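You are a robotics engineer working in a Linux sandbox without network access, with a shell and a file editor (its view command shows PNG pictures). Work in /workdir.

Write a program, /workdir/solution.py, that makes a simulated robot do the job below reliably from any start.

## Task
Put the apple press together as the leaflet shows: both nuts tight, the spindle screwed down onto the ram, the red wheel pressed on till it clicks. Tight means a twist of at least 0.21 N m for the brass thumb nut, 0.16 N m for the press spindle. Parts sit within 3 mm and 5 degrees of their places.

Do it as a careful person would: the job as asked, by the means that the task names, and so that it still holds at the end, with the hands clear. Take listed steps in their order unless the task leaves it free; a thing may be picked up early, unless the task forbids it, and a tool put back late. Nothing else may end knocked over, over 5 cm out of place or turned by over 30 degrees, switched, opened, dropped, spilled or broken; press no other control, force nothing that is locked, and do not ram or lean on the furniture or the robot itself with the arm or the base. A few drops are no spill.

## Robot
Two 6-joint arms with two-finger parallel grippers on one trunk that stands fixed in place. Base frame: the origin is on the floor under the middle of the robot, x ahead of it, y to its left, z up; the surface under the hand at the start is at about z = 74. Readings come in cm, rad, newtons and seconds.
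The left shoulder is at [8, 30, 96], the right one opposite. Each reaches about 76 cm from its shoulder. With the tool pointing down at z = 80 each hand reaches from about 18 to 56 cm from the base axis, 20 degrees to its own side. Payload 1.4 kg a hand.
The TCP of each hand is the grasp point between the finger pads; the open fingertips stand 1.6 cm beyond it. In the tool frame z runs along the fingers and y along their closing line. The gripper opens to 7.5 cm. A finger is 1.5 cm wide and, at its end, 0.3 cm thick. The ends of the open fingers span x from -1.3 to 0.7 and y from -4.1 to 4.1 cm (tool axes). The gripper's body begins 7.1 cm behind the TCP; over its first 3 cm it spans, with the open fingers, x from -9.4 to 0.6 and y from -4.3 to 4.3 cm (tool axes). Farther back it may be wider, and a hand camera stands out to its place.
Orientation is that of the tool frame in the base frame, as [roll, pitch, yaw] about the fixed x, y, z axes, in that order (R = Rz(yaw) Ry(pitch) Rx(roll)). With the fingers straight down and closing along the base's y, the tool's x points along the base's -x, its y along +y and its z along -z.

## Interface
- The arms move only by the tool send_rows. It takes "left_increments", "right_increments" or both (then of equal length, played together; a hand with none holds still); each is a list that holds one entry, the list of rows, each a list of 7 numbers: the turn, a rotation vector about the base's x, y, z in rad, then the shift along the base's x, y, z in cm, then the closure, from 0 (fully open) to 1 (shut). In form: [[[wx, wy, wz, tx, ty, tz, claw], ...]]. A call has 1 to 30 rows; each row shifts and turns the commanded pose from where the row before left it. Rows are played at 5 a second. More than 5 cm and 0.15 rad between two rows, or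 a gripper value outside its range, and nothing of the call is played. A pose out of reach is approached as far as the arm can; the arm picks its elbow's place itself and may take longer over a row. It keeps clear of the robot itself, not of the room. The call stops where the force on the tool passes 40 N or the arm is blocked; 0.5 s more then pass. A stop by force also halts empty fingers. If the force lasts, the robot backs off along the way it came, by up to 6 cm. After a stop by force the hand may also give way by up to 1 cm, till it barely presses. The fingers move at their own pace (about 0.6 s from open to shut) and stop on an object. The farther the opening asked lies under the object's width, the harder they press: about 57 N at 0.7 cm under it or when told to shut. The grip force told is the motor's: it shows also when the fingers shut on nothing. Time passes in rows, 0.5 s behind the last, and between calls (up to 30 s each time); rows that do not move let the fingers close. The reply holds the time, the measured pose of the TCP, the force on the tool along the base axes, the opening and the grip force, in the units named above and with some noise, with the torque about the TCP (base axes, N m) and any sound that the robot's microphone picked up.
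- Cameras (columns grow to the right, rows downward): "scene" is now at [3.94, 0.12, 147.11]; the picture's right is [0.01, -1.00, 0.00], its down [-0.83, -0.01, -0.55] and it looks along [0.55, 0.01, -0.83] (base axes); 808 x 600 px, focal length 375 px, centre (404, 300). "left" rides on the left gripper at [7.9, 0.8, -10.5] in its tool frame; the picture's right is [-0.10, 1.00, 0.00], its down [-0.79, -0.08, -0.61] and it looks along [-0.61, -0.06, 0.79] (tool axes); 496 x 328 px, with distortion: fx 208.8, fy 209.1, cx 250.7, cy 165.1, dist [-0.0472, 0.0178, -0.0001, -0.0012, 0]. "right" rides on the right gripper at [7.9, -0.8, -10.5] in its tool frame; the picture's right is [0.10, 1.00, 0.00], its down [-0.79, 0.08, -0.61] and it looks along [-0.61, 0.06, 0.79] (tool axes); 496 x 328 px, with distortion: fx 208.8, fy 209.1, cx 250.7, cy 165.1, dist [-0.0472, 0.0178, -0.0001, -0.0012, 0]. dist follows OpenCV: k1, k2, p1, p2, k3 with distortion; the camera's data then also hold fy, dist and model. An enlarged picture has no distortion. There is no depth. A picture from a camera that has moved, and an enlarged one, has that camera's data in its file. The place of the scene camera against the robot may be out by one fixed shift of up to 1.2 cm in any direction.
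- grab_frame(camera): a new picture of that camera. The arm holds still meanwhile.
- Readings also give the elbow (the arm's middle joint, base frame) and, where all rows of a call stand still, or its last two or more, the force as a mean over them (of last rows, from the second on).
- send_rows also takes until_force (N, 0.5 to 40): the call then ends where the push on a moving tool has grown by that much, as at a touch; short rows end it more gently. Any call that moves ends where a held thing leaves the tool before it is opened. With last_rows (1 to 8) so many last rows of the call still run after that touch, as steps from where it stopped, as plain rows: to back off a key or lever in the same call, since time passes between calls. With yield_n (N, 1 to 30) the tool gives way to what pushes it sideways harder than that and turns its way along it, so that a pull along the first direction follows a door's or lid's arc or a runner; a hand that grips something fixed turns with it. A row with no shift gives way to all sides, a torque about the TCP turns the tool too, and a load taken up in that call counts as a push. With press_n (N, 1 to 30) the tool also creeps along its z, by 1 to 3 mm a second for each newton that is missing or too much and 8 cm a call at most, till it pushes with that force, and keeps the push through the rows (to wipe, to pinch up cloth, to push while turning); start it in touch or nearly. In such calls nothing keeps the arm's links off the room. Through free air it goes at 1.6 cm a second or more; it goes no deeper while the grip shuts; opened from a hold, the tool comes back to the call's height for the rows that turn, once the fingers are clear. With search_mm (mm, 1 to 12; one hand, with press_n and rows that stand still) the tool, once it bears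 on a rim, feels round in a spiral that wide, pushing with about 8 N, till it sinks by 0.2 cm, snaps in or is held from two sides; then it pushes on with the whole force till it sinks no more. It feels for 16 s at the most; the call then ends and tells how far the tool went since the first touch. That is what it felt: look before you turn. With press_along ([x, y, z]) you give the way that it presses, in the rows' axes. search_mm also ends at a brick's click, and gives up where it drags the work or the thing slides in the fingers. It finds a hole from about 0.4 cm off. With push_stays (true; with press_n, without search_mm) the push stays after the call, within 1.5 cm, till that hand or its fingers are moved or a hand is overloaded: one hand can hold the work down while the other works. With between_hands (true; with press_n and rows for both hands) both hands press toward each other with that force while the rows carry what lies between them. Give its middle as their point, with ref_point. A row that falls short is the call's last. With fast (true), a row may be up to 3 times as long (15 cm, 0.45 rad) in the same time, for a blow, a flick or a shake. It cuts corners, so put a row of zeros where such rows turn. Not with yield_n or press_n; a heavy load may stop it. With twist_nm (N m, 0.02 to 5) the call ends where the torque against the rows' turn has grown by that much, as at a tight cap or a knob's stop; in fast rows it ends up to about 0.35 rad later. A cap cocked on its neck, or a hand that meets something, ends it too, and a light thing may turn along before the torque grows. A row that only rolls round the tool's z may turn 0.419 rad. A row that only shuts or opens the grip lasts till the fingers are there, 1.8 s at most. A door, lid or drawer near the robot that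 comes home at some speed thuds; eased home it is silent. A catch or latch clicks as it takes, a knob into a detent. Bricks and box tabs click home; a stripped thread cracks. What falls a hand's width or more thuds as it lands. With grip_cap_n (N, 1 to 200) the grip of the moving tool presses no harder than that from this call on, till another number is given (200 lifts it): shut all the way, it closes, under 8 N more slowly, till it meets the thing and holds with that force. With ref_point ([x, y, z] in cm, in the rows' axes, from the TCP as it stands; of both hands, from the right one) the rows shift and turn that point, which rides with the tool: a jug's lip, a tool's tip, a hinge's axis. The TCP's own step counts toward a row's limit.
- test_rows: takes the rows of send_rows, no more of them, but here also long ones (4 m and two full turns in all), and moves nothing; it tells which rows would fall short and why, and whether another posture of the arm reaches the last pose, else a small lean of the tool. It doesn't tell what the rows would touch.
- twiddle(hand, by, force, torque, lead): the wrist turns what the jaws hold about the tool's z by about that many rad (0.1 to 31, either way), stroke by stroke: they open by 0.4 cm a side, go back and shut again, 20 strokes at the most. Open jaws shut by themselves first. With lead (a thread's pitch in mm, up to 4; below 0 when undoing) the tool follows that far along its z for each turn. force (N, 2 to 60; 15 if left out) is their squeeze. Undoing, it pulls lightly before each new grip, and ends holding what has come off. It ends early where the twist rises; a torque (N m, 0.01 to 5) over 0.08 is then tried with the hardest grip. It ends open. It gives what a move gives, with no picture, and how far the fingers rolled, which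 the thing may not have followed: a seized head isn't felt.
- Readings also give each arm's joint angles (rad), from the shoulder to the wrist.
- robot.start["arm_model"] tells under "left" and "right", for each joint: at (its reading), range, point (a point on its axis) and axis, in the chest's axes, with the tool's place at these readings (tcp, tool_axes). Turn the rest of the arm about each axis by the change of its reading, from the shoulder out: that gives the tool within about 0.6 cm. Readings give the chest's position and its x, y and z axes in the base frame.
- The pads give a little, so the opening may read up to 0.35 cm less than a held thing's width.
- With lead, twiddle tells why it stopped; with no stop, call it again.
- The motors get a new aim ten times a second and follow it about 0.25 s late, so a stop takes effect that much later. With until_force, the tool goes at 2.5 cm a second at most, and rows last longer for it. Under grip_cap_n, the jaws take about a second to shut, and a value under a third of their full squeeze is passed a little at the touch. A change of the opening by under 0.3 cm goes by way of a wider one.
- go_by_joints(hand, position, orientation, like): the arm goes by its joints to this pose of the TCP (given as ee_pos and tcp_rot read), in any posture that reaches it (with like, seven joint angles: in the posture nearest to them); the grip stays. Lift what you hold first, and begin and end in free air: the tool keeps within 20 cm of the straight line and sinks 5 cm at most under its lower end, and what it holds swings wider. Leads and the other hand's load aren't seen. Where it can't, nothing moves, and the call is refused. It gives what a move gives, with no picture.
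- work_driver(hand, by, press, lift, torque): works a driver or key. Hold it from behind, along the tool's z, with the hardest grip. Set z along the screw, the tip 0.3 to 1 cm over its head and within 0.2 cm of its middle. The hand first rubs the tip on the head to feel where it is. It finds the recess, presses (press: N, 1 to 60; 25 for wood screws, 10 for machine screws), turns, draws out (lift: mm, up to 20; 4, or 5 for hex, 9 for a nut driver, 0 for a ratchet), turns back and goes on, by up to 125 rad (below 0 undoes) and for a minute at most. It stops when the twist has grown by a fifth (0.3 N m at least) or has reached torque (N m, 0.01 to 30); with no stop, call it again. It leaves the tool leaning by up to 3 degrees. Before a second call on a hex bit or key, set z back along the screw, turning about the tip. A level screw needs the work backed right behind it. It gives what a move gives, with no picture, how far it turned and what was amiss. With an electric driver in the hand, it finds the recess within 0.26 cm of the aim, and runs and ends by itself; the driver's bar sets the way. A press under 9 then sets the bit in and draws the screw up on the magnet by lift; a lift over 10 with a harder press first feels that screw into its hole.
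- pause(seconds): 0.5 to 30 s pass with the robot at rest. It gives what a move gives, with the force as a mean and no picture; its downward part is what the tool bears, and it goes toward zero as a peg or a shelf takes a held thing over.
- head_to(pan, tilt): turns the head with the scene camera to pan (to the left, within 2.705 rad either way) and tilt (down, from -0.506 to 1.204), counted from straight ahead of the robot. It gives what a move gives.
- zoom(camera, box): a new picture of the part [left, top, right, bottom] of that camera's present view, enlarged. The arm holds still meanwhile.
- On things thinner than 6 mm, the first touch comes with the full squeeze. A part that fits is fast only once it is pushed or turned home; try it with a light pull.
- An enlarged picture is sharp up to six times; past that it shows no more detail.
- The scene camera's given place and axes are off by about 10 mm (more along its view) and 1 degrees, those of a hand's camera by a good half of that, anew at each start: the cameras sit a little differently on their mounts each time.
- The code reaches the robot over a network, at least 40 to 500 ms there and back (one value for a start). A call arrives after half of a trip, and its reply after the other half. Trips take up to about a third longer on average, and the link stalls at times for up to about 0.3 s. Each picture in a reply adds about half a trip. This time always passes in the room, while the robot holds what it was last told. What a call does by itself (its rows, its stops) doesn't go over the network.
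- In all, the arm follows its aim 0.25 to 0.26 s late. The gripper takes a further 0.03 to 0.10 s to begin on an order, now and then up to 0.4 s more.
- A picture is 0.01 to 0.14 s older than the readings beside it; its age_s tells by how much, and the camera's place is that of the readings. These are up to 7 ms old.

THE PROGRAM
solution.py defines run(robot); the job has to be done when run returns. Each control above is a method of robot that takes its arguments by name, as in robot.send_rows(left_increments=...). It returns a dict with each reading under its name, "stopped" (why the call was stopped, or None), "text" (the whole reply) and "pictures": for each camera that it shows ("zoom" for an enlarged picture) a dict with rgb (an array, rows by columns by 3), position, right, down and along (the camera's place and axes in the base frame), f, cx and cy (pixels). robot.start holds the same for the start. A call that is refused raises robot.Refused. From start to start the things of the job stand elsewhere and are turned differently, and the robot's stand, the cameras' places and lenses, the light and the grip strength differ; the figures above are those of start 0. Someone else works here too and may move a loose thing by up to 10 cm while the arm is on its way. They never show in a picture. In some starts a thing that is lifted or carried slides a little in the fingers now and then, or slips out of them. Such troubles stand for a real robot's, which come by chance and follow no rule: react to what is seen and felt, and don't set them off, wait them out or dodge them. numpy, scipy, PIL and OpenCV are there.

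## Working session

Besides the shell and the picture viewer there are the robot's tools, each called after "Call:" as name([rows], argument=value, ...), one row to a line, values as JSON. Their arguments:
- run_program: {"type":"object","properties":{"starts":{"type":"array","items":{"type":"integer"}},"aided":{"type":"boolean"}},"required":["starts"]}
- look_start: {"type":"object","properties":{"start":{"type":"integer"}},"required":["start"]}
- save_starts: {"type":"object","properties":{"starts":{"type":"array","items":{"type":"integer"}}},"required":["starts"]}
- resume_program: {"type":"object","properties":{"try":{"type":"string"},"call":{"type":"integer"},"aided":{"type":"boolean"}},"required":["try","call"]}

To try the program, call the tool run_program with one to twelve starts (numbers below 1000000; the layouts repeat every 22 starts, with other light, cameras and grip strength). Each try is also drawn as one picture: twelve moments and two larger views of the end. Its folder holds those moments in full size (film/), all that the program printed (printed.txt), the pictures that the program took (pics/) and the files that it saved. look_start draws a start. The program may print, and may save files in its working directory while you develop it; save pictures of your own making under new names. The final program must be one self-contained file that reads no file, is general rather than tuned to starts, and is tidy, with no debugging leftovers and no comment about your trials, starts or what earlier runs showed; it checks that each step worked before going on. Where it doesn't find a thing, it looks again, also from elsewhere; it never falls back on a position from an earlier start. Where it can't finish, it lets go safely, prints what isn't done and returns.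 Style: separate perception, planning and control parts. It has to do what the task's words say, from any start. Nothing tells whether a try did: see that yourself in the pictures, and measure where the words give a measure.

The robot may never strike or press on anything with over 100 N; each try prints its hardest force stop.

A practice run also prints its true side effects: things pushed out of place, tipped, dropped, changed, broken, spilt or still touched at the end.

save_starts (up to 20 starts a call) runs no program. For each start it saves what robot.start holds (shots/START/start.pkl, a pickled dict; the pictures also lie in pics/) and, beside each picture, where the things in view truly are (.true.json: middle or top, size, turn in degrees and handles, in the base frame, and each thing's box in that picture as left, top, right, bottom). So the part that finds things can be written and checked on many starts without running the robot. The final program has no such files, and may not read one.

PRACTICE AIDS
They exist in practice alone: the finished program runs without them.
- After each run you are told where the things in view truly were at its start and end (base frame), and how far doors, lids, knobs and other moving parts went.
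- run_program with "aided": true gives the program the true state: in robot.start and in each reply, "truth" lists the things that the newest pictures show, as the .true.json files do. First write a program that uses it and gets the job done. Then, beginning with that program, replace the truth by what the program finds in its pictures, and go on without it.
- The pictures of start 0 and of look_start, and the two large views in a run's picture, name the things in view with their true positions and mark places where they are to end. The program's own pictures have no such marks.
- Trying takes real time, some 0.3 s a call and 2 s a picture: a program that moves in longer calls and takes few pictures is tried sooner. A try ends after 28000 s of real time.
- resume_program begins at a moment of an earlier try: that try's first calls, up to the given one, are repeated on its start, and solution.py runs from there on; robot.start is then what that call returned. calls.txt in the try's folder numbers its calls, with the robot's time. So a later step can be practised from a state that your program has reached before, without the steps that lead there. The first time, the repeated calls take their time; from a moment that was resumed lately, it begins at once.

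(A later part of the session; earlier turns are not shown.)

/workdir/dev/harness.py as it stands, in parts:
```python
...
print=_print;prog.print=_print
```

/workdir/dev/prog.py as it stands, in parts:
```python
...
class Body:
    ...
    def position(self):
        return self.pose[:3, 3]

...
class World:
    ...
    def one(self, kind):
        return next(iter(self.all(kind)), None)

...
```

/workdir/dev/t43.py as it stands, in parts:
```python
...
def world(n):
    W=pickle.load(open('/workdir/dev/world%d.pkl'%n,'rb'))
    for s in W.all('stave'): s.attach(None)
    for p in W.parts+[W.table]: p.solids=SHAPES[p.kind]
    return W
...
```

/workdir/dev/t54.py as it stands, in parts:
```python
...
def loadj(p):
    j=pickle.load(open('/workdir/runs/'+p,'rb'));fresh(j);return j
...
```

View /tmp/a.png

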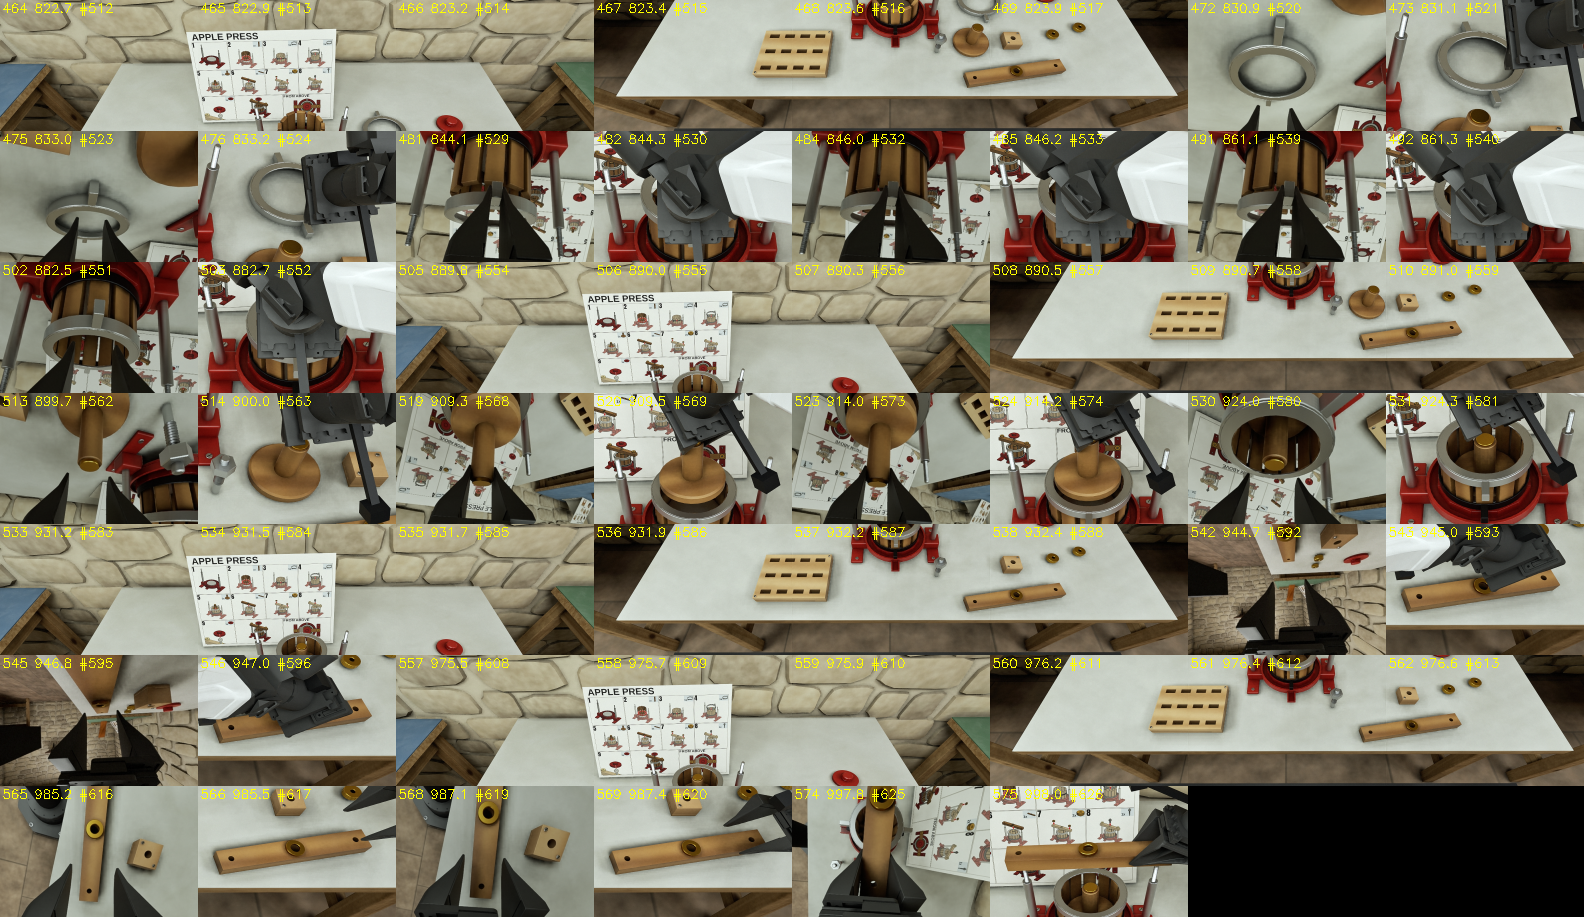

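View /tmp/b.png

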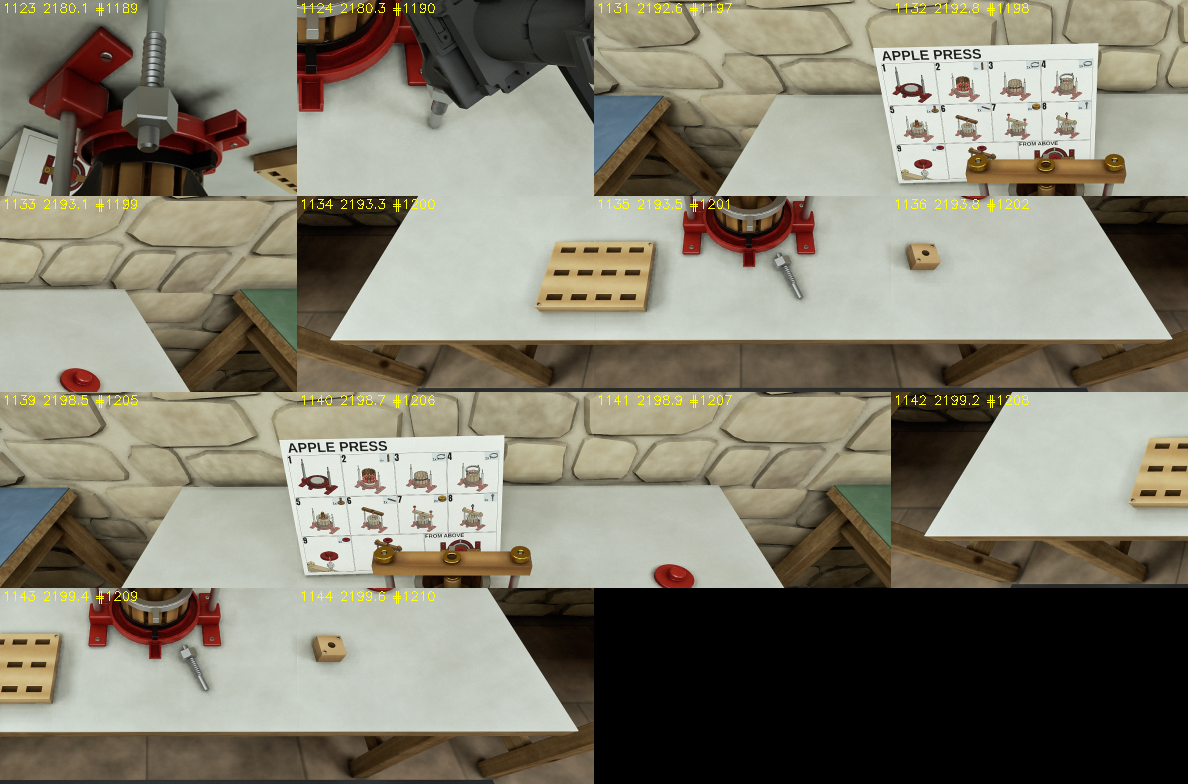

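```bash
cd /workdir; sed -n 1,96p src/50_models.py; cat dev/t54.py dev/e22.py dev/ed.py; ls runs/063_start29/*.pkl runs/063_start3*/s1[5-9].pkl | tr '\n' ' '
```

```text
# =============================================================================
# Shapes of the parts (origin: middle of the underside) and of the grippers
# =============================================================================

TABLE_TOP = 74.0
RING_TOP, POCKET_FLOOR, POCKET_RADIUS = 6.0, 4.0, 5.6
POST_Y, POST_TOP, STUD_TOP = 10.8, 17.5, 21.7
STAVE_LENGTH, HOOP_HEIGHT, BEAM_HEIGHT, BUSH_TOP = 10.0, 1.6, 2.6, 3.2
RAM_HEIGHT, NUT_HEIGHT, HEX_BOTTOM, HEX_TOP, PIN_TOP = 9.8, 1.7, 7.3, 8.95, 10.3
RACK_TOP, FOOT_TOP = 2.8, 0.63
LEAFLET_LEAN = pose((0, 0, 0.2), rot(Y * 31 * DEG))
LEAFLET_REDS = [(16.3, 4.6), (15.3, 5), (14.3, 4.6), (-12.6, 5.7), (-12.6, 4.2), (-11.9, 5), (-13.3, 5), (-8.9, 6.4), (-8.9, 3.4),
                (-16.3, 6.4), (-16.3, 3.4), (2.6, 8), (0.3, 2.5), (4.8, 3.9), (13.2, 20), (17.9, 21.6), (15.3, 20.5)]
RACK_SLOTS = [(x, y, 0.6) for x in (-5.2, 0, 5.2) for y in (-6.3, -2.1, 2.1, 6.3)]


def press_frame():
    """Tray, spout, feet and posts of the base."""
    solids = [Tube(RED, 8.58, 3.0, 5.2, 8.1), Tube(RED, 8.2, 3.0, 3.6), box(RED, (-11.6, -8.1), (-1.08, 1.08), (3.3, 4.68))]
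    for side in (-1, 1):
        at = pose((0, side * POST_Y, 0))
        solids += [Tube(STEEL, 0.79, 3.73, POST_TOP - 0.04, at=at), Tube(STEEL, 0.38, POST_TOP - 0.04, STUD_TOP - 0.04, at=at),
                   box(RED, (-1.85, 1.85), (side * 8.1, side * 12.54), (0, 3.73)),
                   box(RED, (-6.89, 6.89), (side * 9.29, side * 12.54), (0, FOOT_TOP))]
    return solids


def press_ring():
    """The ring of twelve pockets round the steel plate."""
    top, slope, slot = RING_TOP - 0.05, np.tan(15 * DEG), 1.235
    solids = [prism(STEEL, circle(5.08 / np.cos(15 * DEG), 12, 15 * DEG), top - 0.05, top),
              prism(RED, circle(5.07 / np.cos(15 * DEG), 12, 15 * DEG), 3.5, top - 0.05)]
    wall = [(r, side * slope * r) for r in (6.14, 6.76) for side in (-1, 1)]
    wedge = [(slot / slope, slot), (6.16, slot), rot(Z * 30 * DEG) @ (6.16, -slot, 0)]
    for number in range(12):
        solids += [prism(RED, outline, 3.5, top, upright(0, 0, 0, number * 30 * DEG)) for outline in (wall, wedge)]
    return solids


def hoop_solids(material, lip=None):
    top = HOOP_HEIGHT - 0.07
    solids = [Tube(material, 6.61, 0, top, 6.35)]
    solids += [box(material, (side * 6.56, side * 9.0), (-0.48, 0.48), (0, top)) for side in (-1, 1)]
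    return solids + ([Tube(material, 6.59, top - 0.1, top - 0.001, lip)] if lip else [])


def beam_solids():
    top = BEAM_HEIGHT - 0.05
    holes = [Tube(BLACK, 0.47, top, top + 0.005, at=pose((side * POST_Y, 0, 0))) for side in (-1, 1)]
    return [box(WOOD, (-12.8, 12.8), (-1.8, 1.8), (0, top)), Tube(BRASS, 1.48, top, BUSH_TOP - 0.08, 0.775)] + holes


SHAPES = {
    "table": [box(TABLE, (15, 110), (-85, 85), (-4, 0))],
    "press": press_frame() + press_ring(),
    "leaflet": [box(ROOM, (0, 0.3), (-21, 21), (0, 30), LEAFLET_LEAN)],
    "rack": [box(WOOD, (-7.17, 7.17), (-9.24, 9.24), (0, RACK_TOP))],
    "block": [box(WOOD, (-2.2, 2.2), (-2.2, 2.2), (0, 3.3)), Tube(BLACK, 0.65, 3.3, 3.305)],
    "stave": [box(WOOD, (-0.495, 0.495), (-1.18, 1.18), (0.01, STAVE_LENGTH - 0.02), bevel=0.12)],
    "black hoop": hoop_solids(BLACK),
    "flanged hoop": hoop_solids(STEEL, 5.2),
    "ram": [Tube(WOOD, 4.89, 0, 1.4), Tube(WOOD, 1.48, 1.4, 9.2), Tube(BRASS, 1.16, 9.2, RAM_HEIGHT - 0.08)],
    "beam": beam_solids(),
    "nut": [Tube(BRASS, 1.545, 0.57, NUT_HEIGHT - 0.08), Tube(BRASS, 1.47, 0.5, NUT_HEIGHT, 0.47), Tube(BRASS, 0.885, 0.04, 0.5)],
    "spindle": [Tube(STEEL, 0.54, 0, 3.4), Tube(STEEL, 0.68, 3.4, HEX_BOTTOM),
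                prism(STEEL, circle(1.38 / np.cos(30 * DEG), 6), HEX_BOTTOM, HEX_TOP - 0.04),
                Tube(STEEL, 0.55, HEX_TOP - 0.04, PIN_TOP - 0.06)],
    "wheel": [Tube(RED, 3.98, 0, 0.79), Tube(RED, 1.59, 0.79, 2.36)],
}
STAVE_TOP = [box(WOOD, (-0.495, 0.495), (-1.18, 1.18), (STAVE_LENGTH - 0.06, STAVE_LENGTH - 0.02), bevel=0.12)]
BULK = {"press": press_frame() + [Tube(RED, 6.95, 0, RING_TOP)],
        "leaflet": [Hull(ROOM, [(x, y, z) for y in (-21.5, 21.5) for x, z in ((-0.7, 0), (15, 26.8), (17, 26.8), (17, 0))])]}
# The least turn about its upright axis after which a thing looks the same; 0 for a round one.
PERIODS = {"press": 360 * DEG, "leaflet": 360 * DEG, "rack": 180 * DEG, "block": 90 * DEG, "stave": 180 * DEG,
           "black hoop": 180 * DEG, "flanged hoop": 180 * DEG, "beam": 180 * DEG, "spindle": 60 * DEG, "ram": 0, "nut": 0, "wheel": 0}
WEIGHTS = {"stave": 0.17, "black hoop": 1.8, "flanged hoop": 2.1, "ram": 1.3, "beam": 2.0, "nut": 0.9, "spindle": 1.5, "wheel": 1.5}


def lying(kind, turn):
    """How a thing rests on a table after a turn (rotation vector in degrees), with its middle over the origin."""
    where = pose(rotation=rot(np.multiply(turn, DEG)))
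    points = apply(where, np.vstack([solid.edges(1e3 * Z, 0.2)[0] for solid in SHAPES[kind]]))
    return shifted(where, -np.append((points.min(0) + points.max(0))[:2] / 2, points[:, 2].min()))


FALLEN = {kind: [lying(kind, turn) for turn in turns] for kind, turns in {
    "stave": [(0, 90, 0), (90, 0, 0)], "black hoop": [], "flanged hoop": [(180, 0, 0)], "ram": [(0, 113.5, 0)],
    "beam": [(90, 0, 0)], "nut": [(0, 40, 0), (0, 90, 0), (180, 0, 0)], "spindle": [(0, 81.8, 0)], "wheel": [(180, 0, 0)]}.items()}


def rests_of(kind):
    """All the ways in which a thing can rest on a table, upright first."""
    return [np.eye(4), *FALLEN[kind]]

from e22 import *
import json
from PIL import Image
def pic(run,k):
    d=json.load(open('/workdir/runs/%s/pics/%03d_zoom.json'%(run,k)));d=d.get('camera',d);d['rgb']=np.array(Image.open('/workdir/runs/%s/pics/%03d_zoom.png'%(run,k)).convert('RGB'));return d
def loadj(p):
    j=pickle.load(open('/workdir/runs/'+p,'rb'));fresh(j);return j
if __name__=='__main__':
    j=loadj('046_start6/ready.pkl');print(pic('046_start6',49).keys())
    W=j.world
    for p in [W.one('spindle'),W.all('nut')[1]]: W.parts.remove(p)
    it=iter((3,4,5,7,8,9));j.sight._zoom=lambda n,f:pic('046_start6',next(it))
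    v=j.sight.panorama();t=time.time()
    j.survey.search([j.survey.clues_in(v)]);print(time.time()-t)
    for k,arm in ((49,j.rig.left),(55,j.rig.right)):
        j.sight._zoom=lambda n,f:pic('046_start6',k)
        v=j.sight.hand_view(arm);j.survey.search([j.survey.clues_in(v)])
    for kind in ('nut','spindle'):
        p=W.all(kind)[-1];print(p.position)
        later=j._later(p);src=resting_place(kind,p.pose)
        print('ease now',j.planner.ease(kind,src,W.obstacles(p)),'later',j.planner.ease(kind,src,W.obstacles(p)+later),j.planner.shut_in(p,later))
        t=time.time();m=j._aside(p);print(time.time()-t);m and tell(m)
from e6 import *
import traceback
def clock(j): return 'call %d t %.0f'%(j.rig.robot.n,j.rig.robot.t)
def tell(m):

    g=m.grasp;print('PLAN',m.part.kind,m.arm.name,'w',g.width,'lean',g.lean,'pinch',apply(g.tool,PINCH).round(1),'early',m.put.early,'%.1f/%.1f'%(m.get.rating,m.put.rating),'from',m.part.position.round(1),'to',m.put.where[:3,3].round(1),'seat' if isinstance(m.station,Seat) else 'rake' if isinstance(m.station,Stroke) else 'table')
_reach=Handler.reach
def reach(self,arm,target,*a,**k):
    n=arm.rig.robot.n;_reach(self,arm,target,*a,**k)
    print('   reach',arm.rig.robot.n-n,sstep(arm.pose@pose(PINCH),target@pose(PINCH)),'F',arm.force,'w',arm.width)
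Handler.reach=reach
_co=Job._carry_out
def co(self,m): tell(m);_co(self,m)
Job._carry_out=co
_step=Job._step
def step(self):
    self.k=getattr(self,'k',0)+1
    print('== STEP',self.k,self._next_seat().kind,clock(self),'real',time.strftime('%H:%M:%S'));pickle.dump(self,open('s%02d.pkl'%self.k,'wb'))
    _step(self)
Job._step=step
_pan=Sight.panorama
def pan(self,first=False):
    v=_pan(self,first)
    if not first: cv2.imwrite('pan_%03d.jpg'%NP[0],draw(v,[p for p in self.world.parts],self.bodies(),1,7));print(' panorama',NP[0])
    return v
Sight.panorama=pan
_init=Setback.__init__
def init(self,*a):
    Exception.__init__(self,*a);print('!! SETBACK',a,[f.name for f in traceback.extract_stack()[-5:-1]])
Setback.__init__=init
_take=Rig.take
def take(self,reply):
    h=[l for l in reply['text'].splitlines() if l.startswith('heard') or 'out of reach' in l]
    if h: print('   ##',h)
    if reply.get('stopped'): print('   ## stopped',reply['stopped'])
    _take(self,reply)
Rig.take=take
def start_no(): return int(os.getcwd().split('start')[-1])
def ready(robot):
    j=Job(Counted(robot));ok=any(j._attempt(j._get_ready,a) for a in j.HEAD_AIMS)
    print('READY',ok,clock(j),'missing',j.survey.missing())
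    for p in j.world.parts:
        if p.kind!='stave': print('  ',p.kind,p.position.round(1),round(yaw_of(p.pose)/DEG))
    return j
def run(robot):
    j=ready(robot)
    try: j._work();j._finish()
    except Exception: print(traceback.format_exc())
    print('END',clock(j));pickle.dump(j,open('end.pkl','wb'))
def sub(f,a,b,n=1):
    s=open('/workdir/src/'+f).read();assert s.count(a)>=1,(f,a);open('/workdir/src/'+f,'w').write(s.replace(a,b) if n==0 else s.replace(a,b,n))
def cut(f,a,b,new=''):
    s=open('/workdir/src/'+f).read();i=s.index(a);j=s.index(b,i) if b else len(s);open('/workdir/src/'+f,'w').write(s[:i]+new+s[j:])
runs/063_start29/end.pkl runs/063_start29/s01.pkl runs/063_start29/s02.pkl runs/063_start29/s03.pkl runs/063_start29/s04.pkl runs/063_start29/s05.pkl runs/063_start29/s06.pkl runs/063_start29/s07.pkl runs/063_start29/s08.pkl runs/063_start29/s09.pkl runs/063_start29/s10.pkl runs/063_start29/s11.pkl runs/063_start29/s12.pkl runs/063_start29/s13.pkl runs/063_start29/s14.pkl runs/063_start29/s15.pkl runs/063_start29/s16.pkl runs/063_start29/s17.pkl runs/063_start29/s18.pkl runs/063_start29/s19.pkl runs/063_start29/s20.pkl runs/063_start29/s21.pkl runs/063_start29/s22.pkl runs/063_start29/s23.pkl runs/063_start29/s24.pkl runs/063_start31/s15.pkl runs/063_start31/s16.pkl runs/063_start31/s17.pkl runs/063_start31/s18.pkl runs/063_start31/s19.pkl runs/063_start32/s15.pkl runs/063_start32/s16.pkl runs/063_start32/s17.pkl runs/063_start32/s18.pkl runs/063_start32/s19.pkl runs/063_start33/s15.pkl runs/063_start33/s16.pkl runs/063_start33/s17.pkl runs/063_start33/s18.pkl runs/063_start33/s19.pkl 
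```

```bash
cd /workdir; cat src/70_arm.py src/80_routes.py; sed -n 96,123p src/50_models.py
```

```text
# =============================================================================
# Control of the arms
# =============================================================================

FULL_WIDTH = 7.5
PINCH = np.array([0.1, 0, 0.95])


def line_between(a, b, shift=1.0, turn=0.08, about=(0, 0, 0)):
    """Poses from a (left out) to b, with a point of the tool on a straight line."""
    pivot = pose(about)
    step = step_between(a @ pivot, b @ pivot)
    count = int(np.ceil(max(np.linalg.norm(step[:3]) / turn, np.linalg.norm(step[3:]) / shift, 1e-6)))
    return np.array([stepped(a @ pivot, step * (k + 1) / count) @ inv(pivot) for k in range(count)])


class Arm:
    """One arm: its readings, the estimate of where its hand truly is, and its moves."""

    ROW_TURN, ROW_SHIFT = 0.145, 4.8
    STIFFNESS = np.array([8000, 8000, 8000, 1000, 1000, 1000])
    FRICTION = DEG * np.array([0.3, 0.85, 0.5, 0.4, 0.38, 0.38])
    SHAKE = (1.1, -1, 0.9, -0.8, 0.7, -0.6, 0.5, -0.4, 0.3, 0, 0)

    def __init__(self, rig, name, start):
        self.rig, self.name, self.side = rig, name, 1 if name == "left" else -1
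        self.chain = Chain(start["arm_model"][name], np.array(start["chest position"]))
        self.calibration = Calibration(self.chain)
        self.hand = Body(name + " hand", palm_solids(self.side))
        self.fingers = [Body("finger", finger_solids(sign), parent=self.hand) for sign in (-1, 1)]
        self.carriages = [Body("carriage", carriage_solids(sign, sign == self.side), parent=finger)
                          for sign, finger in zip((-1, 1), self.fingers)]
        self.command = self.read_pose(start)
        self.mount = inv(self.command) @ camera_pose(start["pictures"][name])
        self.camera = Camera(name, start["pictures"][name], self.mount, self.hand)
        self.bias, self.bias_count = np.zeros(6), np.zeros(6)
        self.claw, self.held, self.grasp, self.hold_width, self.hold_seen = 0.0, None, None, 0.0, None
        self.read, self.slack = self.chain.inverse(self.command)[0], np.zeros(6)
        self.take(start)

    # -- state ----------------------------------------------------------------

    def read_pose(self, reply):
        return pose(reply[self.name + "_ee_pos"], Rotation.from_euler("xyz", reply[self.name + "_tcp_rot"]).as_matrix())

    def take(self, reply):
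        self.width, self.joints = float(reply[self.name + "_width"]), list(reply[self.name + "_joint angles"])
        self.force, self.torque = np.array(reply[self.name + "_ft_force"]), np.array(reply[self.name + "_wrist_torque"])
        for sign, finger in zip((-1, 1), self.fingers):
            finger.local = pose(Y * sign * self.width / 2)
        self.take_pose(self.read_pose(reply))

    def take_pose(self, reading):
        read = self.chain.inverse(reading)[0]
        moved = np.linalg.norm(step_between(self.chain.forward(self.read), reading) * (10, 10, 10, 1, 1, 1))
        if moved > 0.05:
            self.calibration.fade(min(0.12 + moved / 12, 1))
            self.slack = np.clip(self.slack + (read - self.read) / (0.17 * DEG), -1, 1)
        self.reading, self.read = reading, read
        self.slack = np.where(np.abs(self.lead) > 0.25 * DEG, np.sign(self.lead), self.slack)
        self.estimate()

    def estimate(self):
        self.hand.local = self.calibration.tool(self.read, self.slack)
        self.hand.cov = self.calibration.doubt(self.read, self.slack)

    @property
    def pose(self):
        return self.hand.pose

    @property
    def q(self):
        return self.calibration.angles(self.read, self.slack)

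    @property
    def aim(self):
        return self.chain.inverse(self.command)[0]

    @property
    def lead(self):
        """How far each joint's aim is ahead of the middle of the band in which friction holds it."""
        return self.aim - self.read - self.resting(self.read)

    def bodies(self):
        shoulder, elbow, wrist, flange = self.calibration.links(self.q)[0]
        links = Body("links", [rod(shoulder, elbow, 6), rod(elbow, wrist, 5.5), rod(wrist, flange, 5)])
        return [self.hand, links] + self.fingers + self.carriages

    def near_sight_line(self, eye, points):
        """Whether the arm may hide some points from an eye."""
        corners = [*self.calibration.links(self.q)[0], self.pose[:3, 3]]
        along = np.vstack([np.linspace(a, b, 5) for a, b in zip(corners, corners[1:])] + [self.camera.position])
        return np.linalg.norm(np.cross(along[:, None] - eye, unit(points - eye)), axis=-1).min() < 10

    def angles_for(self, poses):
        """Joint angles for poses near the present one, with all that is known of the errors here."""
        return self.calibration.inverse(poses)[0] - self.calibration.inverse(self.pose)[0] + self.q

    def slopes(self, q, point):
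        """Turn of the tool and shift of one of its points for a unit turn of each joint."""
        q = q + self.calibration.state[Calibration.OFFSET]
        slopes = self.chain.jacobian(q)
        slopes[3:] += np.cross(slopes[:3].T, self.chain.forward(q)[:3, :3] @ point).T
        return slopes

    def yielding(self, q, force, point, torque=(0, 0, 0)):
        """How far the joints give way when a point of the tool exerts a force (N) and a torque (N cm)."""
        return self.slopes(q, point).T @ np.concatenate([torque, force]) / self.STIFFNESS

    def resting(self, q):
        """The offset of the aim at which the joints bear the arm and its load with no help from friction."""
        if self.held is None:
            return self.bias
        middle = apply(inv(self.pose), self.held.bounds()[0])
        return self.bias + self.yielding(q, Z * WEIGHTS[self.held.kind], middle)

    # -- moves ----------------------------------------------------------------

    def rows_to(self, aims):
        """Rows that lead the command through the aims (joint angles), rounded as the robot rounds them."""
        rows, command = [], self.command
        for aim in aims:
            start = self.chain.inverse(command)[0]
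            for count in itertools.count(1):
                poses = [command, *self.chain.forward(np.linspace(start, aim, count + 1)[1:])]
                steps = np.array([step_between(a, b) for a, b in zip(poses, poses[1:])])
                if np.linalg.norm(steps[:, :3], axis=1).max() < self.ROW_TURN \
                        and np.linalg.norm(steps[:, 3:], axis=1).max() < self.ROW_SHIFT:
                    break
            for target in poses[1:]:
                step = step_between(command, target)
                rows.append([*step[:3].round(4), *step[3:].round(2), self.claw])
                command = stepped(command, np.array(rows[-1][:6]))
        return rows

    def aims_along(self, path):
        """Aims that run ahead of a path by as much as friction and load hold the joints back."""
        lead = np.clip(self.lead, -self.FRICTION, self.FRICTION)
        aims = []
        for before, after in zip([self.q, *path], path):
            lead = np.clip(lead + (after - before) * self.FRICTION / (0.08 * DEG), -self.FRICTION, self.FRICTION)
            aims.append(after + lead + self.resting(after))
        return aims

    def play(self, aims, **options):
        """Lead the command through some aims; gives the reason if that was stopped."""
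        return self.rig.play({self: self.rows_to(aims)}, **options)

    def follow(self, path, **options):
        return self.play(self.aims_along(path), **options)

    def travel(self, path, width=None):
        """Follow a path through free air, and learn from where the joints come to rest."""
        last_leg = path[-1] - (path[-3] if len(path) > 2 else self.q)
        rows = self.rows_to(self.aims_along(path))
        if width is not None:
            self.claw = 1 - width / FULL_WIDTH
            rows.append([0] * 6 + [self.claw])
        stopped = self.rig.play({self: rows})
        if not stopped and (self.held is None or WEIGHTS[self.held.kind] < 0.5):
            telling = np.abs(last_leg) > 0.6 * DEG
            self.bias_count += telling
            surprise = np.clip(self.lead - np.sign(last_leg) * self.FRICTION, -0.8 * DEG, 0.8 * DEG)
            self.bias = self.bias + telling * surprise / np.minimum(self.bias_count + 1, 8)
        return stopped

    def slide_to(self, target, shift=1.0):
        return self.follow(self.angles_for(line_between(self.pose, target, shift, about=PINCH)))

    def slide(self, offset, shift=1.0):
        return self.slide_to(shifted(self.pose, offset), shift)

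    def rise(self, height):
        """Go straight up or, near the end of the arm's reach, by the shoulder alone."""
        if self.calibration.inverse(shifted(self.pose, height * Z))[1] > 0.1:
            return self.slide(height * Z, 0.7)
        change = np.eye(6)[1] * height / self.slopes(self.q, PINCH)[5, 1]
        return self.follow(self.q + np.outer(np.linspace(0, 1, int(height / 0.7) + 2)[1:], change))

    def relax(self):
        """Take all push out of the joints."""
        return self.play([self.read + self.resting(self.read)])

    def error(self, target, point):
        """The turn, and the shift of a point of the tool, that are still wanting to a target."""
        return step_between(self.pose @ pose(point), target @ pose(point))

    def anchor(self):
        """Set the command anew, to where the arm stands, after a stop has left it unknown."""
        command = self.chain.forward(self.read + self.resting(self.read))
        try:
            reply = self.rig.robot.go_by_joints(hand=self.name, position=command[:3, 3].tolist(), like=self.joints,
                                                orientation=Rotation.from_matrix(command[:3, :3]).as_euler("xyz").tolist())
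        except self.rig.robot.Refused:
            return
        self.command = self.read_pose(reply) if reply["stopped"] else command
        self.rig.take(reply)

    def shake_to(self, aim):
        """Shake the wrist less and less about an aim, so that friction leaves it near there."""
        return self.play([aim + DEG * np.array([0, 0, 0, 1, 1, 1]) * size for size in self.SHAKE])

    def settle_to(self, aim):
        """Rise a little and come down on an aim anew, shaking the other joints; small moves would stick and jump."""
        lead, lift = self.FRICTION * (0, 1, 1, 0, 0, 0), DEG * np.array([0, 0.65, 0.5, 0, 0, 0])
        shake = DEG * np.array([0.5, 0, 0, 1, 1, 1])
        return self.play([aim + shake * size + lead * (1 if k > 2 else -1) - lift * ramp(k, 8, 2) for k, size in enumerate(self.SHAKE)])

    def set_width(self, width, at_most=FULL_WIDTH, **options):
        """Move the fingers; where they are late, give them a little more time."""
        self.claw = float(np.clip(1 - width / FULL_WIDTH, 0, 1))
        for rows in (1, 4):
            self.rig.play({self: [[0] * 6 + [self.claw]] * rows}, **options)
            if width - 0.3 < self.width < at_most + 0.2:
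                return

    def shut(self, width, **options):
        """Shut the fingers on something of about a width."""
        self.set_width(0, width, **options)


class Rig:
    """The robot with its two arms."""

    def __init__(self, robot):
        self.robot = robot
        self.arms = self.left, self.right = [Arm(self, name, robot.start) for name in ("left", "right")]
        self.snapped = False

    def other(self, arm):
        return self.right if arm is self.left else self.left

    def take(self, reply):
        self.snapped |= any(line.startswith("heard") and ("snap" in line or "click" in line) for line in reply["text"].splitlines())
        for arm in self.arms:
            arm.take(reply)

    def play(self, rows, **options):
        """Play rows for one arm or both; gives the reason if they were stopped."""
        length = max(len(own) for own in rows.values())
        for first in range(0, length, 30):
            batch = {arm: np.array((own + [[0] * 6 + [arm.claw]] * length)[first:min(first + 30, length)], float)
                     for arm, own in rows.items()}
            reply = self.robot.send_rows(**{arm.name + "_increments": [own.tolist()] for arm, own in batch.items()}, **options)
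            for arm, own in batch.items():
                arm.command = arm.read_pose(reply) if reply["stopped"] else functools.reduce(stepped, own[:, :6], arm.command)
            self.take(reply)
            if reply["stopped"]:
                return reply["stopped"]
            for arm in [arm for arm in rows if f"{arm.name} hand out of reach" in reply["text"]]:
                short_by = np.linalg.norm(step_between(arm.reading, arm.command) * (15, 15, 15, 1, 1, 1))
                arm.anchor()
                if short_by > 2:
                    return "out of reach"
        return None


# =============================================================================
# Planning: clearances and routes
# =============================================================================

LEVERS = np.array([60, 60, 45, 30, 24, 16])


def carry(poses, points):
    """Points of a frame at each of many poses."""
    return np.einsum("nij,pj->npi", poses[:, :3, :3], points) + poses[:, None, :3, 3]


def link_spheres(arm, qs):
    """Centres and radii of spheres round an arm's links."""
    (shoulder, elbow, wrist, flange), rotation = arm.calibration.links(qs)
    motor = -4.0 * rotation[..., 0]
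    centres = [flange, flange + motor, wrist, wrist + motor] + [wrist + (elbow - wrist) * k for k in (0.25, 0.5, 0.75, 1)] \
        + [elbow + (shoulder - elbow) * k for k in (0.3, 0.6)]
    return np.stack(centres, -2), np.array([4, 4, 4.2, 4.2, 4.5, 5.5, 6.5, 7, 6, 6])


def hand_spheres(arm, qs):
    """A few coarse spheres round a gripper."""
    points = np.array([(-0.5, 0, -0.5), (-4, 0, -7), (-4.4, 0, -13), CAMERA_BOX * (1, arm.side, 1), (3, 0, -12)])
    return carry(arm.calibration.forward(qs), points), np.array([4.5, 7.5, 4, 2.5, 3])


class Space:
    """What an arm, with what it holds, has to keep clear of."""

    WIDE = 3.0

    def __init__(self, arm, obstacles, width, load=None, other=None):
        self.arm, self.obstacles = arm, obstacles
        self.outline = gripper_outline(arm.side, round(width, 1))
        if load is not None:
            self.outline += load
        self.other = None
        if other is not None:
            spheres = [link_spheres(other, other.q[None]), hand_spheres(other, other.q[None])]
            self.other = np.vstack([s[0][0] for s in spheres]), np.concatenate([s[1] for s in spheres])

    def gaps(self, qs, floor=0.0):
        """The clearance at each set of joint angles; the table counts as lower by floor."""
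        arm = self.arm
        tools = arm.calibration.forward(qs)
        links, radii = link_spheres(arm, qs)
        points = carry(tools, self.outline.points)
        gaps = np.minimum(clearance(self.obstacles, points, self.outline.radii, self.WIDE),
                          clearance(self.obstacles, links, radii, self.WIDE))
        gaps = np.minimum(gaps, (points[..., 2] - self.outline.radii).min(1) - TABLE_TOP + floor)
        gaps = np.minimum(gaps, (links[..., 2] - radii).min(1) - TABLE_TOP)
        near = np.flatnonzero(points[..., 0].min(1) < 26)
        if len(near):
            as_read = carry(arm.chain.forward(qs[near]), self.outline.points)
            gaps[near] = np.min([gaps[near], clearance([TRUNK], as_read, self.outline.radii, self.WIDE),
                                 clearance([TRUNK], points[near], self.outline.radii, self.WIDE) + 1], 0)
        camera = carry(tools, (CAMERA_BOX * (1, arm.side, 1))[None])
        gaps = np.minimum(gaps, 3 * (np.linalg.norm(links[:, 4:] - camera, axis=-1) - (5, 5.5, 6, 6, 6, 6)).min(1))
        if self.other is not None:
            hand, hand_radii = hand_spheres(arm, qs)
            centres, radii = np.concatenate([links, hand], 1), np.concatenate([radii, hand_radii])
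            apart = np.linalg.norm(centres[:, :, None] - self.other[0], axis=-1) - radii[:, None] - self.other[1]
            gaps = np.minimum(gaps, apart.min((1, 2)))
        return gaps

    def route(self, start, goal):
        """Joint angles along a clear way, closer together where it is narrow; None if none is found."""
        ends = self.gaps(np.array([start, goal]))
        best, best_want = None, np.inf
        for number, vias in enumerate(self._detours(start, goal)):
            path = self._densify([start, *vias, goal])
            travel = np.cumsum(np.append(0, np.abs(np.diff(path, axis=0) * LEVERS).max(1)))
            away = np.array([travel, travel[-1] - travel])
            needed = np.minimum((ends[:, None] + 0.05 * np.maximum(away - 12, 0)).min(0) - 0.2, 0.7)
            liked = np.minimum((ends[:, None] + 0.15 * away).min(0) - 0.25, 2.2)
            if np.any(self.gaps(path[2::4]) < needed[2::4]):
                continue
            gaps = self.gaps(path)
            want = np.max(liked - gaps)
            if np.all(gaps >= needed) and want < best_want:
                best, best_want = self._pace(path, gaps), want
            if best_want <= 0.05 * number:
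                break
        return best

    def _detours(self, start, goal):
        calibration = self.arm.calibration
        yield []
        ends = calibration.forward(np.array([start, goal]))
        for rises in ((0, 5), (5, 0), (5, 5), (0, 11), (11, 0), (5, 11), (11, 5), (11, 11), (18, 11), (11, 18), (20, 20)):
            vias = [self._lifted(q, tool, rise) for q, tool, rise in zip((start, goal), ends, rises) if rise]
            yield vias
        random = np.random.default_rng(1)
        for _ in range(60):
            back = [shifted(tool, Z * random.uniform(0, 10) - tool[:3, 2] * random.uniform(0, 8)) for tool in ends]
            vias, margins = calibration.inverse(np.array(back))
            vias = [via if margin > 0 else q for via, margin, q in zip(vias, margins, (start, goal))]
            middle = (vias[0] + vias[1]) / 2 + random.normal((0, -0.3, -0.1, 0, 0, 0), 0.25)
            yield [vias[0], np.clip(middle, self.arm.chain.low + 0.1, self.arm.chain.high - 0.1), vias[1]]

    def _lifted(self, q, tool, rise):
        lifted, margin = self.arm.calibration.inverse(shifted(tool, Z * rise))
        return lifted if margin > 0.02 else q - np.array([0, rise / 50, 0, 0, 0, 0])

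    @staticmethod
    def _densify(corners):
        path = [corners[0]]
        for a, b in zip(corners, corners[1:]):
            path += list(np.linspace(a, b, int(np.abs((b - a) * LEVERS).max() / 1.2) + 2)[1:])

    @staticmethod
    def _pace(path, gaps):
        near = np.array([gaps[max(k - 3, 0):k + 4].min() for k in range(len(path))])
        kept, k = [], 0
        while k < len(path) - 1:
            k = min(k + (4 if near[k:k + 5].min() > 2.9 else 2 if near[k] > 1.2 else 1), len(path) - 1)
            kept.append(path[k])
        return kept


# Cross-sections of a finger: z, inner y, outer y, front x inside and outside, back x.
FINGER = np.array([(1.5, 0.0, 0.288, 0.7, 0.74, -0.49), (-1.0, 0.057, 0.75, 0.91, 0.65, -2.68),
                   (-5.47, 0.38, 2.547, 0.894, 0.69, -6.85), (-6.32, 0.514, 2.35, 0.62, 0.75, -8.7)])
ROLL_AXIS = -4.4
CAMERA_BOX = np.array([9.05, 0.9, -11.95])


def finger_solids(sign):
    sections = [[(front, sign * inner, z), (edge, sign * outer, z), (back, sign * inner, z), (back + 0.03, sign * outer * 0.97, z)]
                for z, inner, outer, front, edge, back in FINGER]
    return [Hull(ROBOT, a + b) for a, b in zip(sections, sections[1:])]


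def carriage_solids(sign, in_front):
    slide = (-1.75, 0.62) if in_front else (-9.4, -7.0)
    return [box(ROBOT, (-8.7, 0.62), (sign * 0.5, sign * 2.35), (-7.5, -6.32)),
            box(ROBOT, slide, (-sign * 3.48, sign * 0.5), (-7.5, -6.32))]


def palm_solids(side):
    return [box(ROBOT, (-9.3, 0.3), (-4.15, 4.15), (-9.0, -7.4)), Tube(ROBOT, 2.85, -19, -9, at=pose((ROLL_AXIS, 0, 0))),
            box(ROBOT, (-9.45, -6.9), (-1.45, 1.45), (-12, -9)),
            Tube(ROBOT, 1.6, -1.6, 1.6, at=pose(CAMERA_BOX * (1, side, 1))),
            rod(np.array([-1, 0.2 * side, -12]), CAMERA_BOX * (1, side, 1), 0.7)]
```

```bash
cd /workdir/dev; cat > t90.py <<'E'
from t54 import *
import glob
for d in ('056_start24','056_start25','056_start27','056_start28','063_start29','063_start31','063_start32','063_start33'):
    j=loadj(d+'/s01.pkl');F=j.world.floor
    print(d,j.world.one('press').position.round(1),'edge',F[:,0].min(),np.percentile(F[:,0],2),'y',F[:,1].min(),F[:,1].max(),'spindle',j.world.one('spindle') and j.world.one('spindle').position.round(1),'block',j.world.one('block') and j.world.one('block').position.round(1))
E
python3 t90.py; grep -n "STEP" ../runs/063_start29/log.txt | tail -12; cat e6.py | head -60
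```

```text
056_start24 [ 57.8 -15.1  74. ] edge 33.0 34.0 y -75.0 54.0 spindle [ 38.7 -25.5  74. ] block [ 49.1 -47.1  74. ]
056_start25 [53.4 -9.4 74. ] edge 28.0 30.0 y -75.0 60.0 spindle [ 41.3 -14.7  74. ] block [ 44.5 -41.4  74. ]
056_start27 [ 47.3 -10.2  74. ] edge 23.0 24.0 y -75.0 59.0 spindle [ 46.9 -34.1  74. ] block [ 39.1 -42.3  74. ]
056_start28 [51.7 -5.  74. ] edge 27.0 28.0 y -74.0 64.0 spindle [ 55.8 -15.7  74.6] block [ 43.2 -37.   74. ]
063_start29 [53.1  0.7 74. ] edge 28.0 29.0 y -69.0 70.0 spindle [ 51.3 -49.1  74. ] block [ 44.9 -31.4  74. ]
063_start31 [52.5  4.2 74. ] edge 28.0 29.0 y -65.0 74.0 spindle [ 39.5 -29.1  74. ] block [ 44.1 -27.9  74. ]
063_start32 [51.8 -4.7 74. ] edge 27.0 28.0 y -74.0 65.0 spindle [ 43.3 -24.8  74. ] block [ 43.  -36.7  74. ]
063_start33 [55.8  4.4 74. ] edge 31.0 32.0 y -65.0 74.0 spindle [ 33.1 -11.4  74. ] block [ 47.2 -27.7  74. ]
274:== STEP 13 black hoop call 445 t 915 real 14:37:08
295:== STEP 14 flanged hoop call 483 t 986 real 14:38:21
316:== STEP 15 ram call 534 t 1093 real 14:40:09
326:== STEP 16 ram call 549 t 1125 real 14:40:39
350:== STEP 17 beam call 598 t 1212 real 14:42:23
370:== STEP 18 nut call 634 t 1281 real 14:43:47
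393:== STEP 19 nut call 676 t 1356 real 14:45:21
459:== STEP 20 nut call 835 t 1867 real 14:54:00
487:== STEP 21 nut call 886 t 1960 real 14:55:44
548:== STEP 22 spindle call 1023 t 2343 real 15:02:46
567:== STEP 23 spindle call 1065 t 2427 real 15:04:29
616:== STEP 24 wheel call 1181 t 2689 real 15:09:10
from harness import *
class J: pass
DUMP=[False]
def _gs(v):
    d=dict(v.__dict__);d['image']=cv2.imencode('.png',np.clip(v.image*255/v.camera.gain+.5,0,255).astype('uint8'))[1];d['gain']=v.camera.gain.copy();return d
def _ss(v,d):
    v.__dict__.update(d)
    if 'gain' in d: v.image=(cv2.imdecode(d['image'],1)*d['gain']/255).astype(np.float32)
View.__getstate__=_gs;View.__setstate__=_ss
_fix=Sight.fix
def fix(self,arm,views,landmarks,loose=(),**k):
    if DUMP[0]: pickle.dump((self,arm,views,landmarks,loose),open('fx_%03d.pkl'%NP[0],'wb'))
    T=arm.pose;old=[b.local for b in loose];t=time.time()
    f=_fix(self,arm,views,landmarks,loose,**k)
    print(' fix',NP[0],arm.name[0],'ok' if f.good else 'BAD',' '.join('%s %.2f/%d'%(b.name,f.support[b],f.seen[b]) for b in list(landmarks)[:1]+list(loose)),'| hand',sstep(T,arm.pose),'|',*[sstep(o,b.local) for o,b in zip(old,loose)],'%.1fs'%(time.time()-t))
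    for v in views: snap(v,list(landmarks)+list(loose),self.bodies(),'' if f.good else 'BAD')
    return f
Sight.fix=fix
def setup(robot):
    j=J();j.rig=Rig(Counted(robot));j.world=World();j.sight=Sight(j.rig,j.world);j.survey=Survey(j.sight);j.mover=Mover(j.sight);j.planner=Planner(j.rig,j.world)
    j.mover.clear_the_view();j.survey.first();print('missing',j.survey.missing());j.survey.clues=None
    for arm in j.rig.arms[::-1]:
        j.mover.calibrate(arm);print(arm.name,'gain',arm.camera.gain,sstep(arm.mount,arm.camera.local),'off',arm.calibration.state[:6]/DEG,'bias',arm.bias/DEG)
    return j
def run(robot):
    j=setup(robot);save(j,'setup')
```

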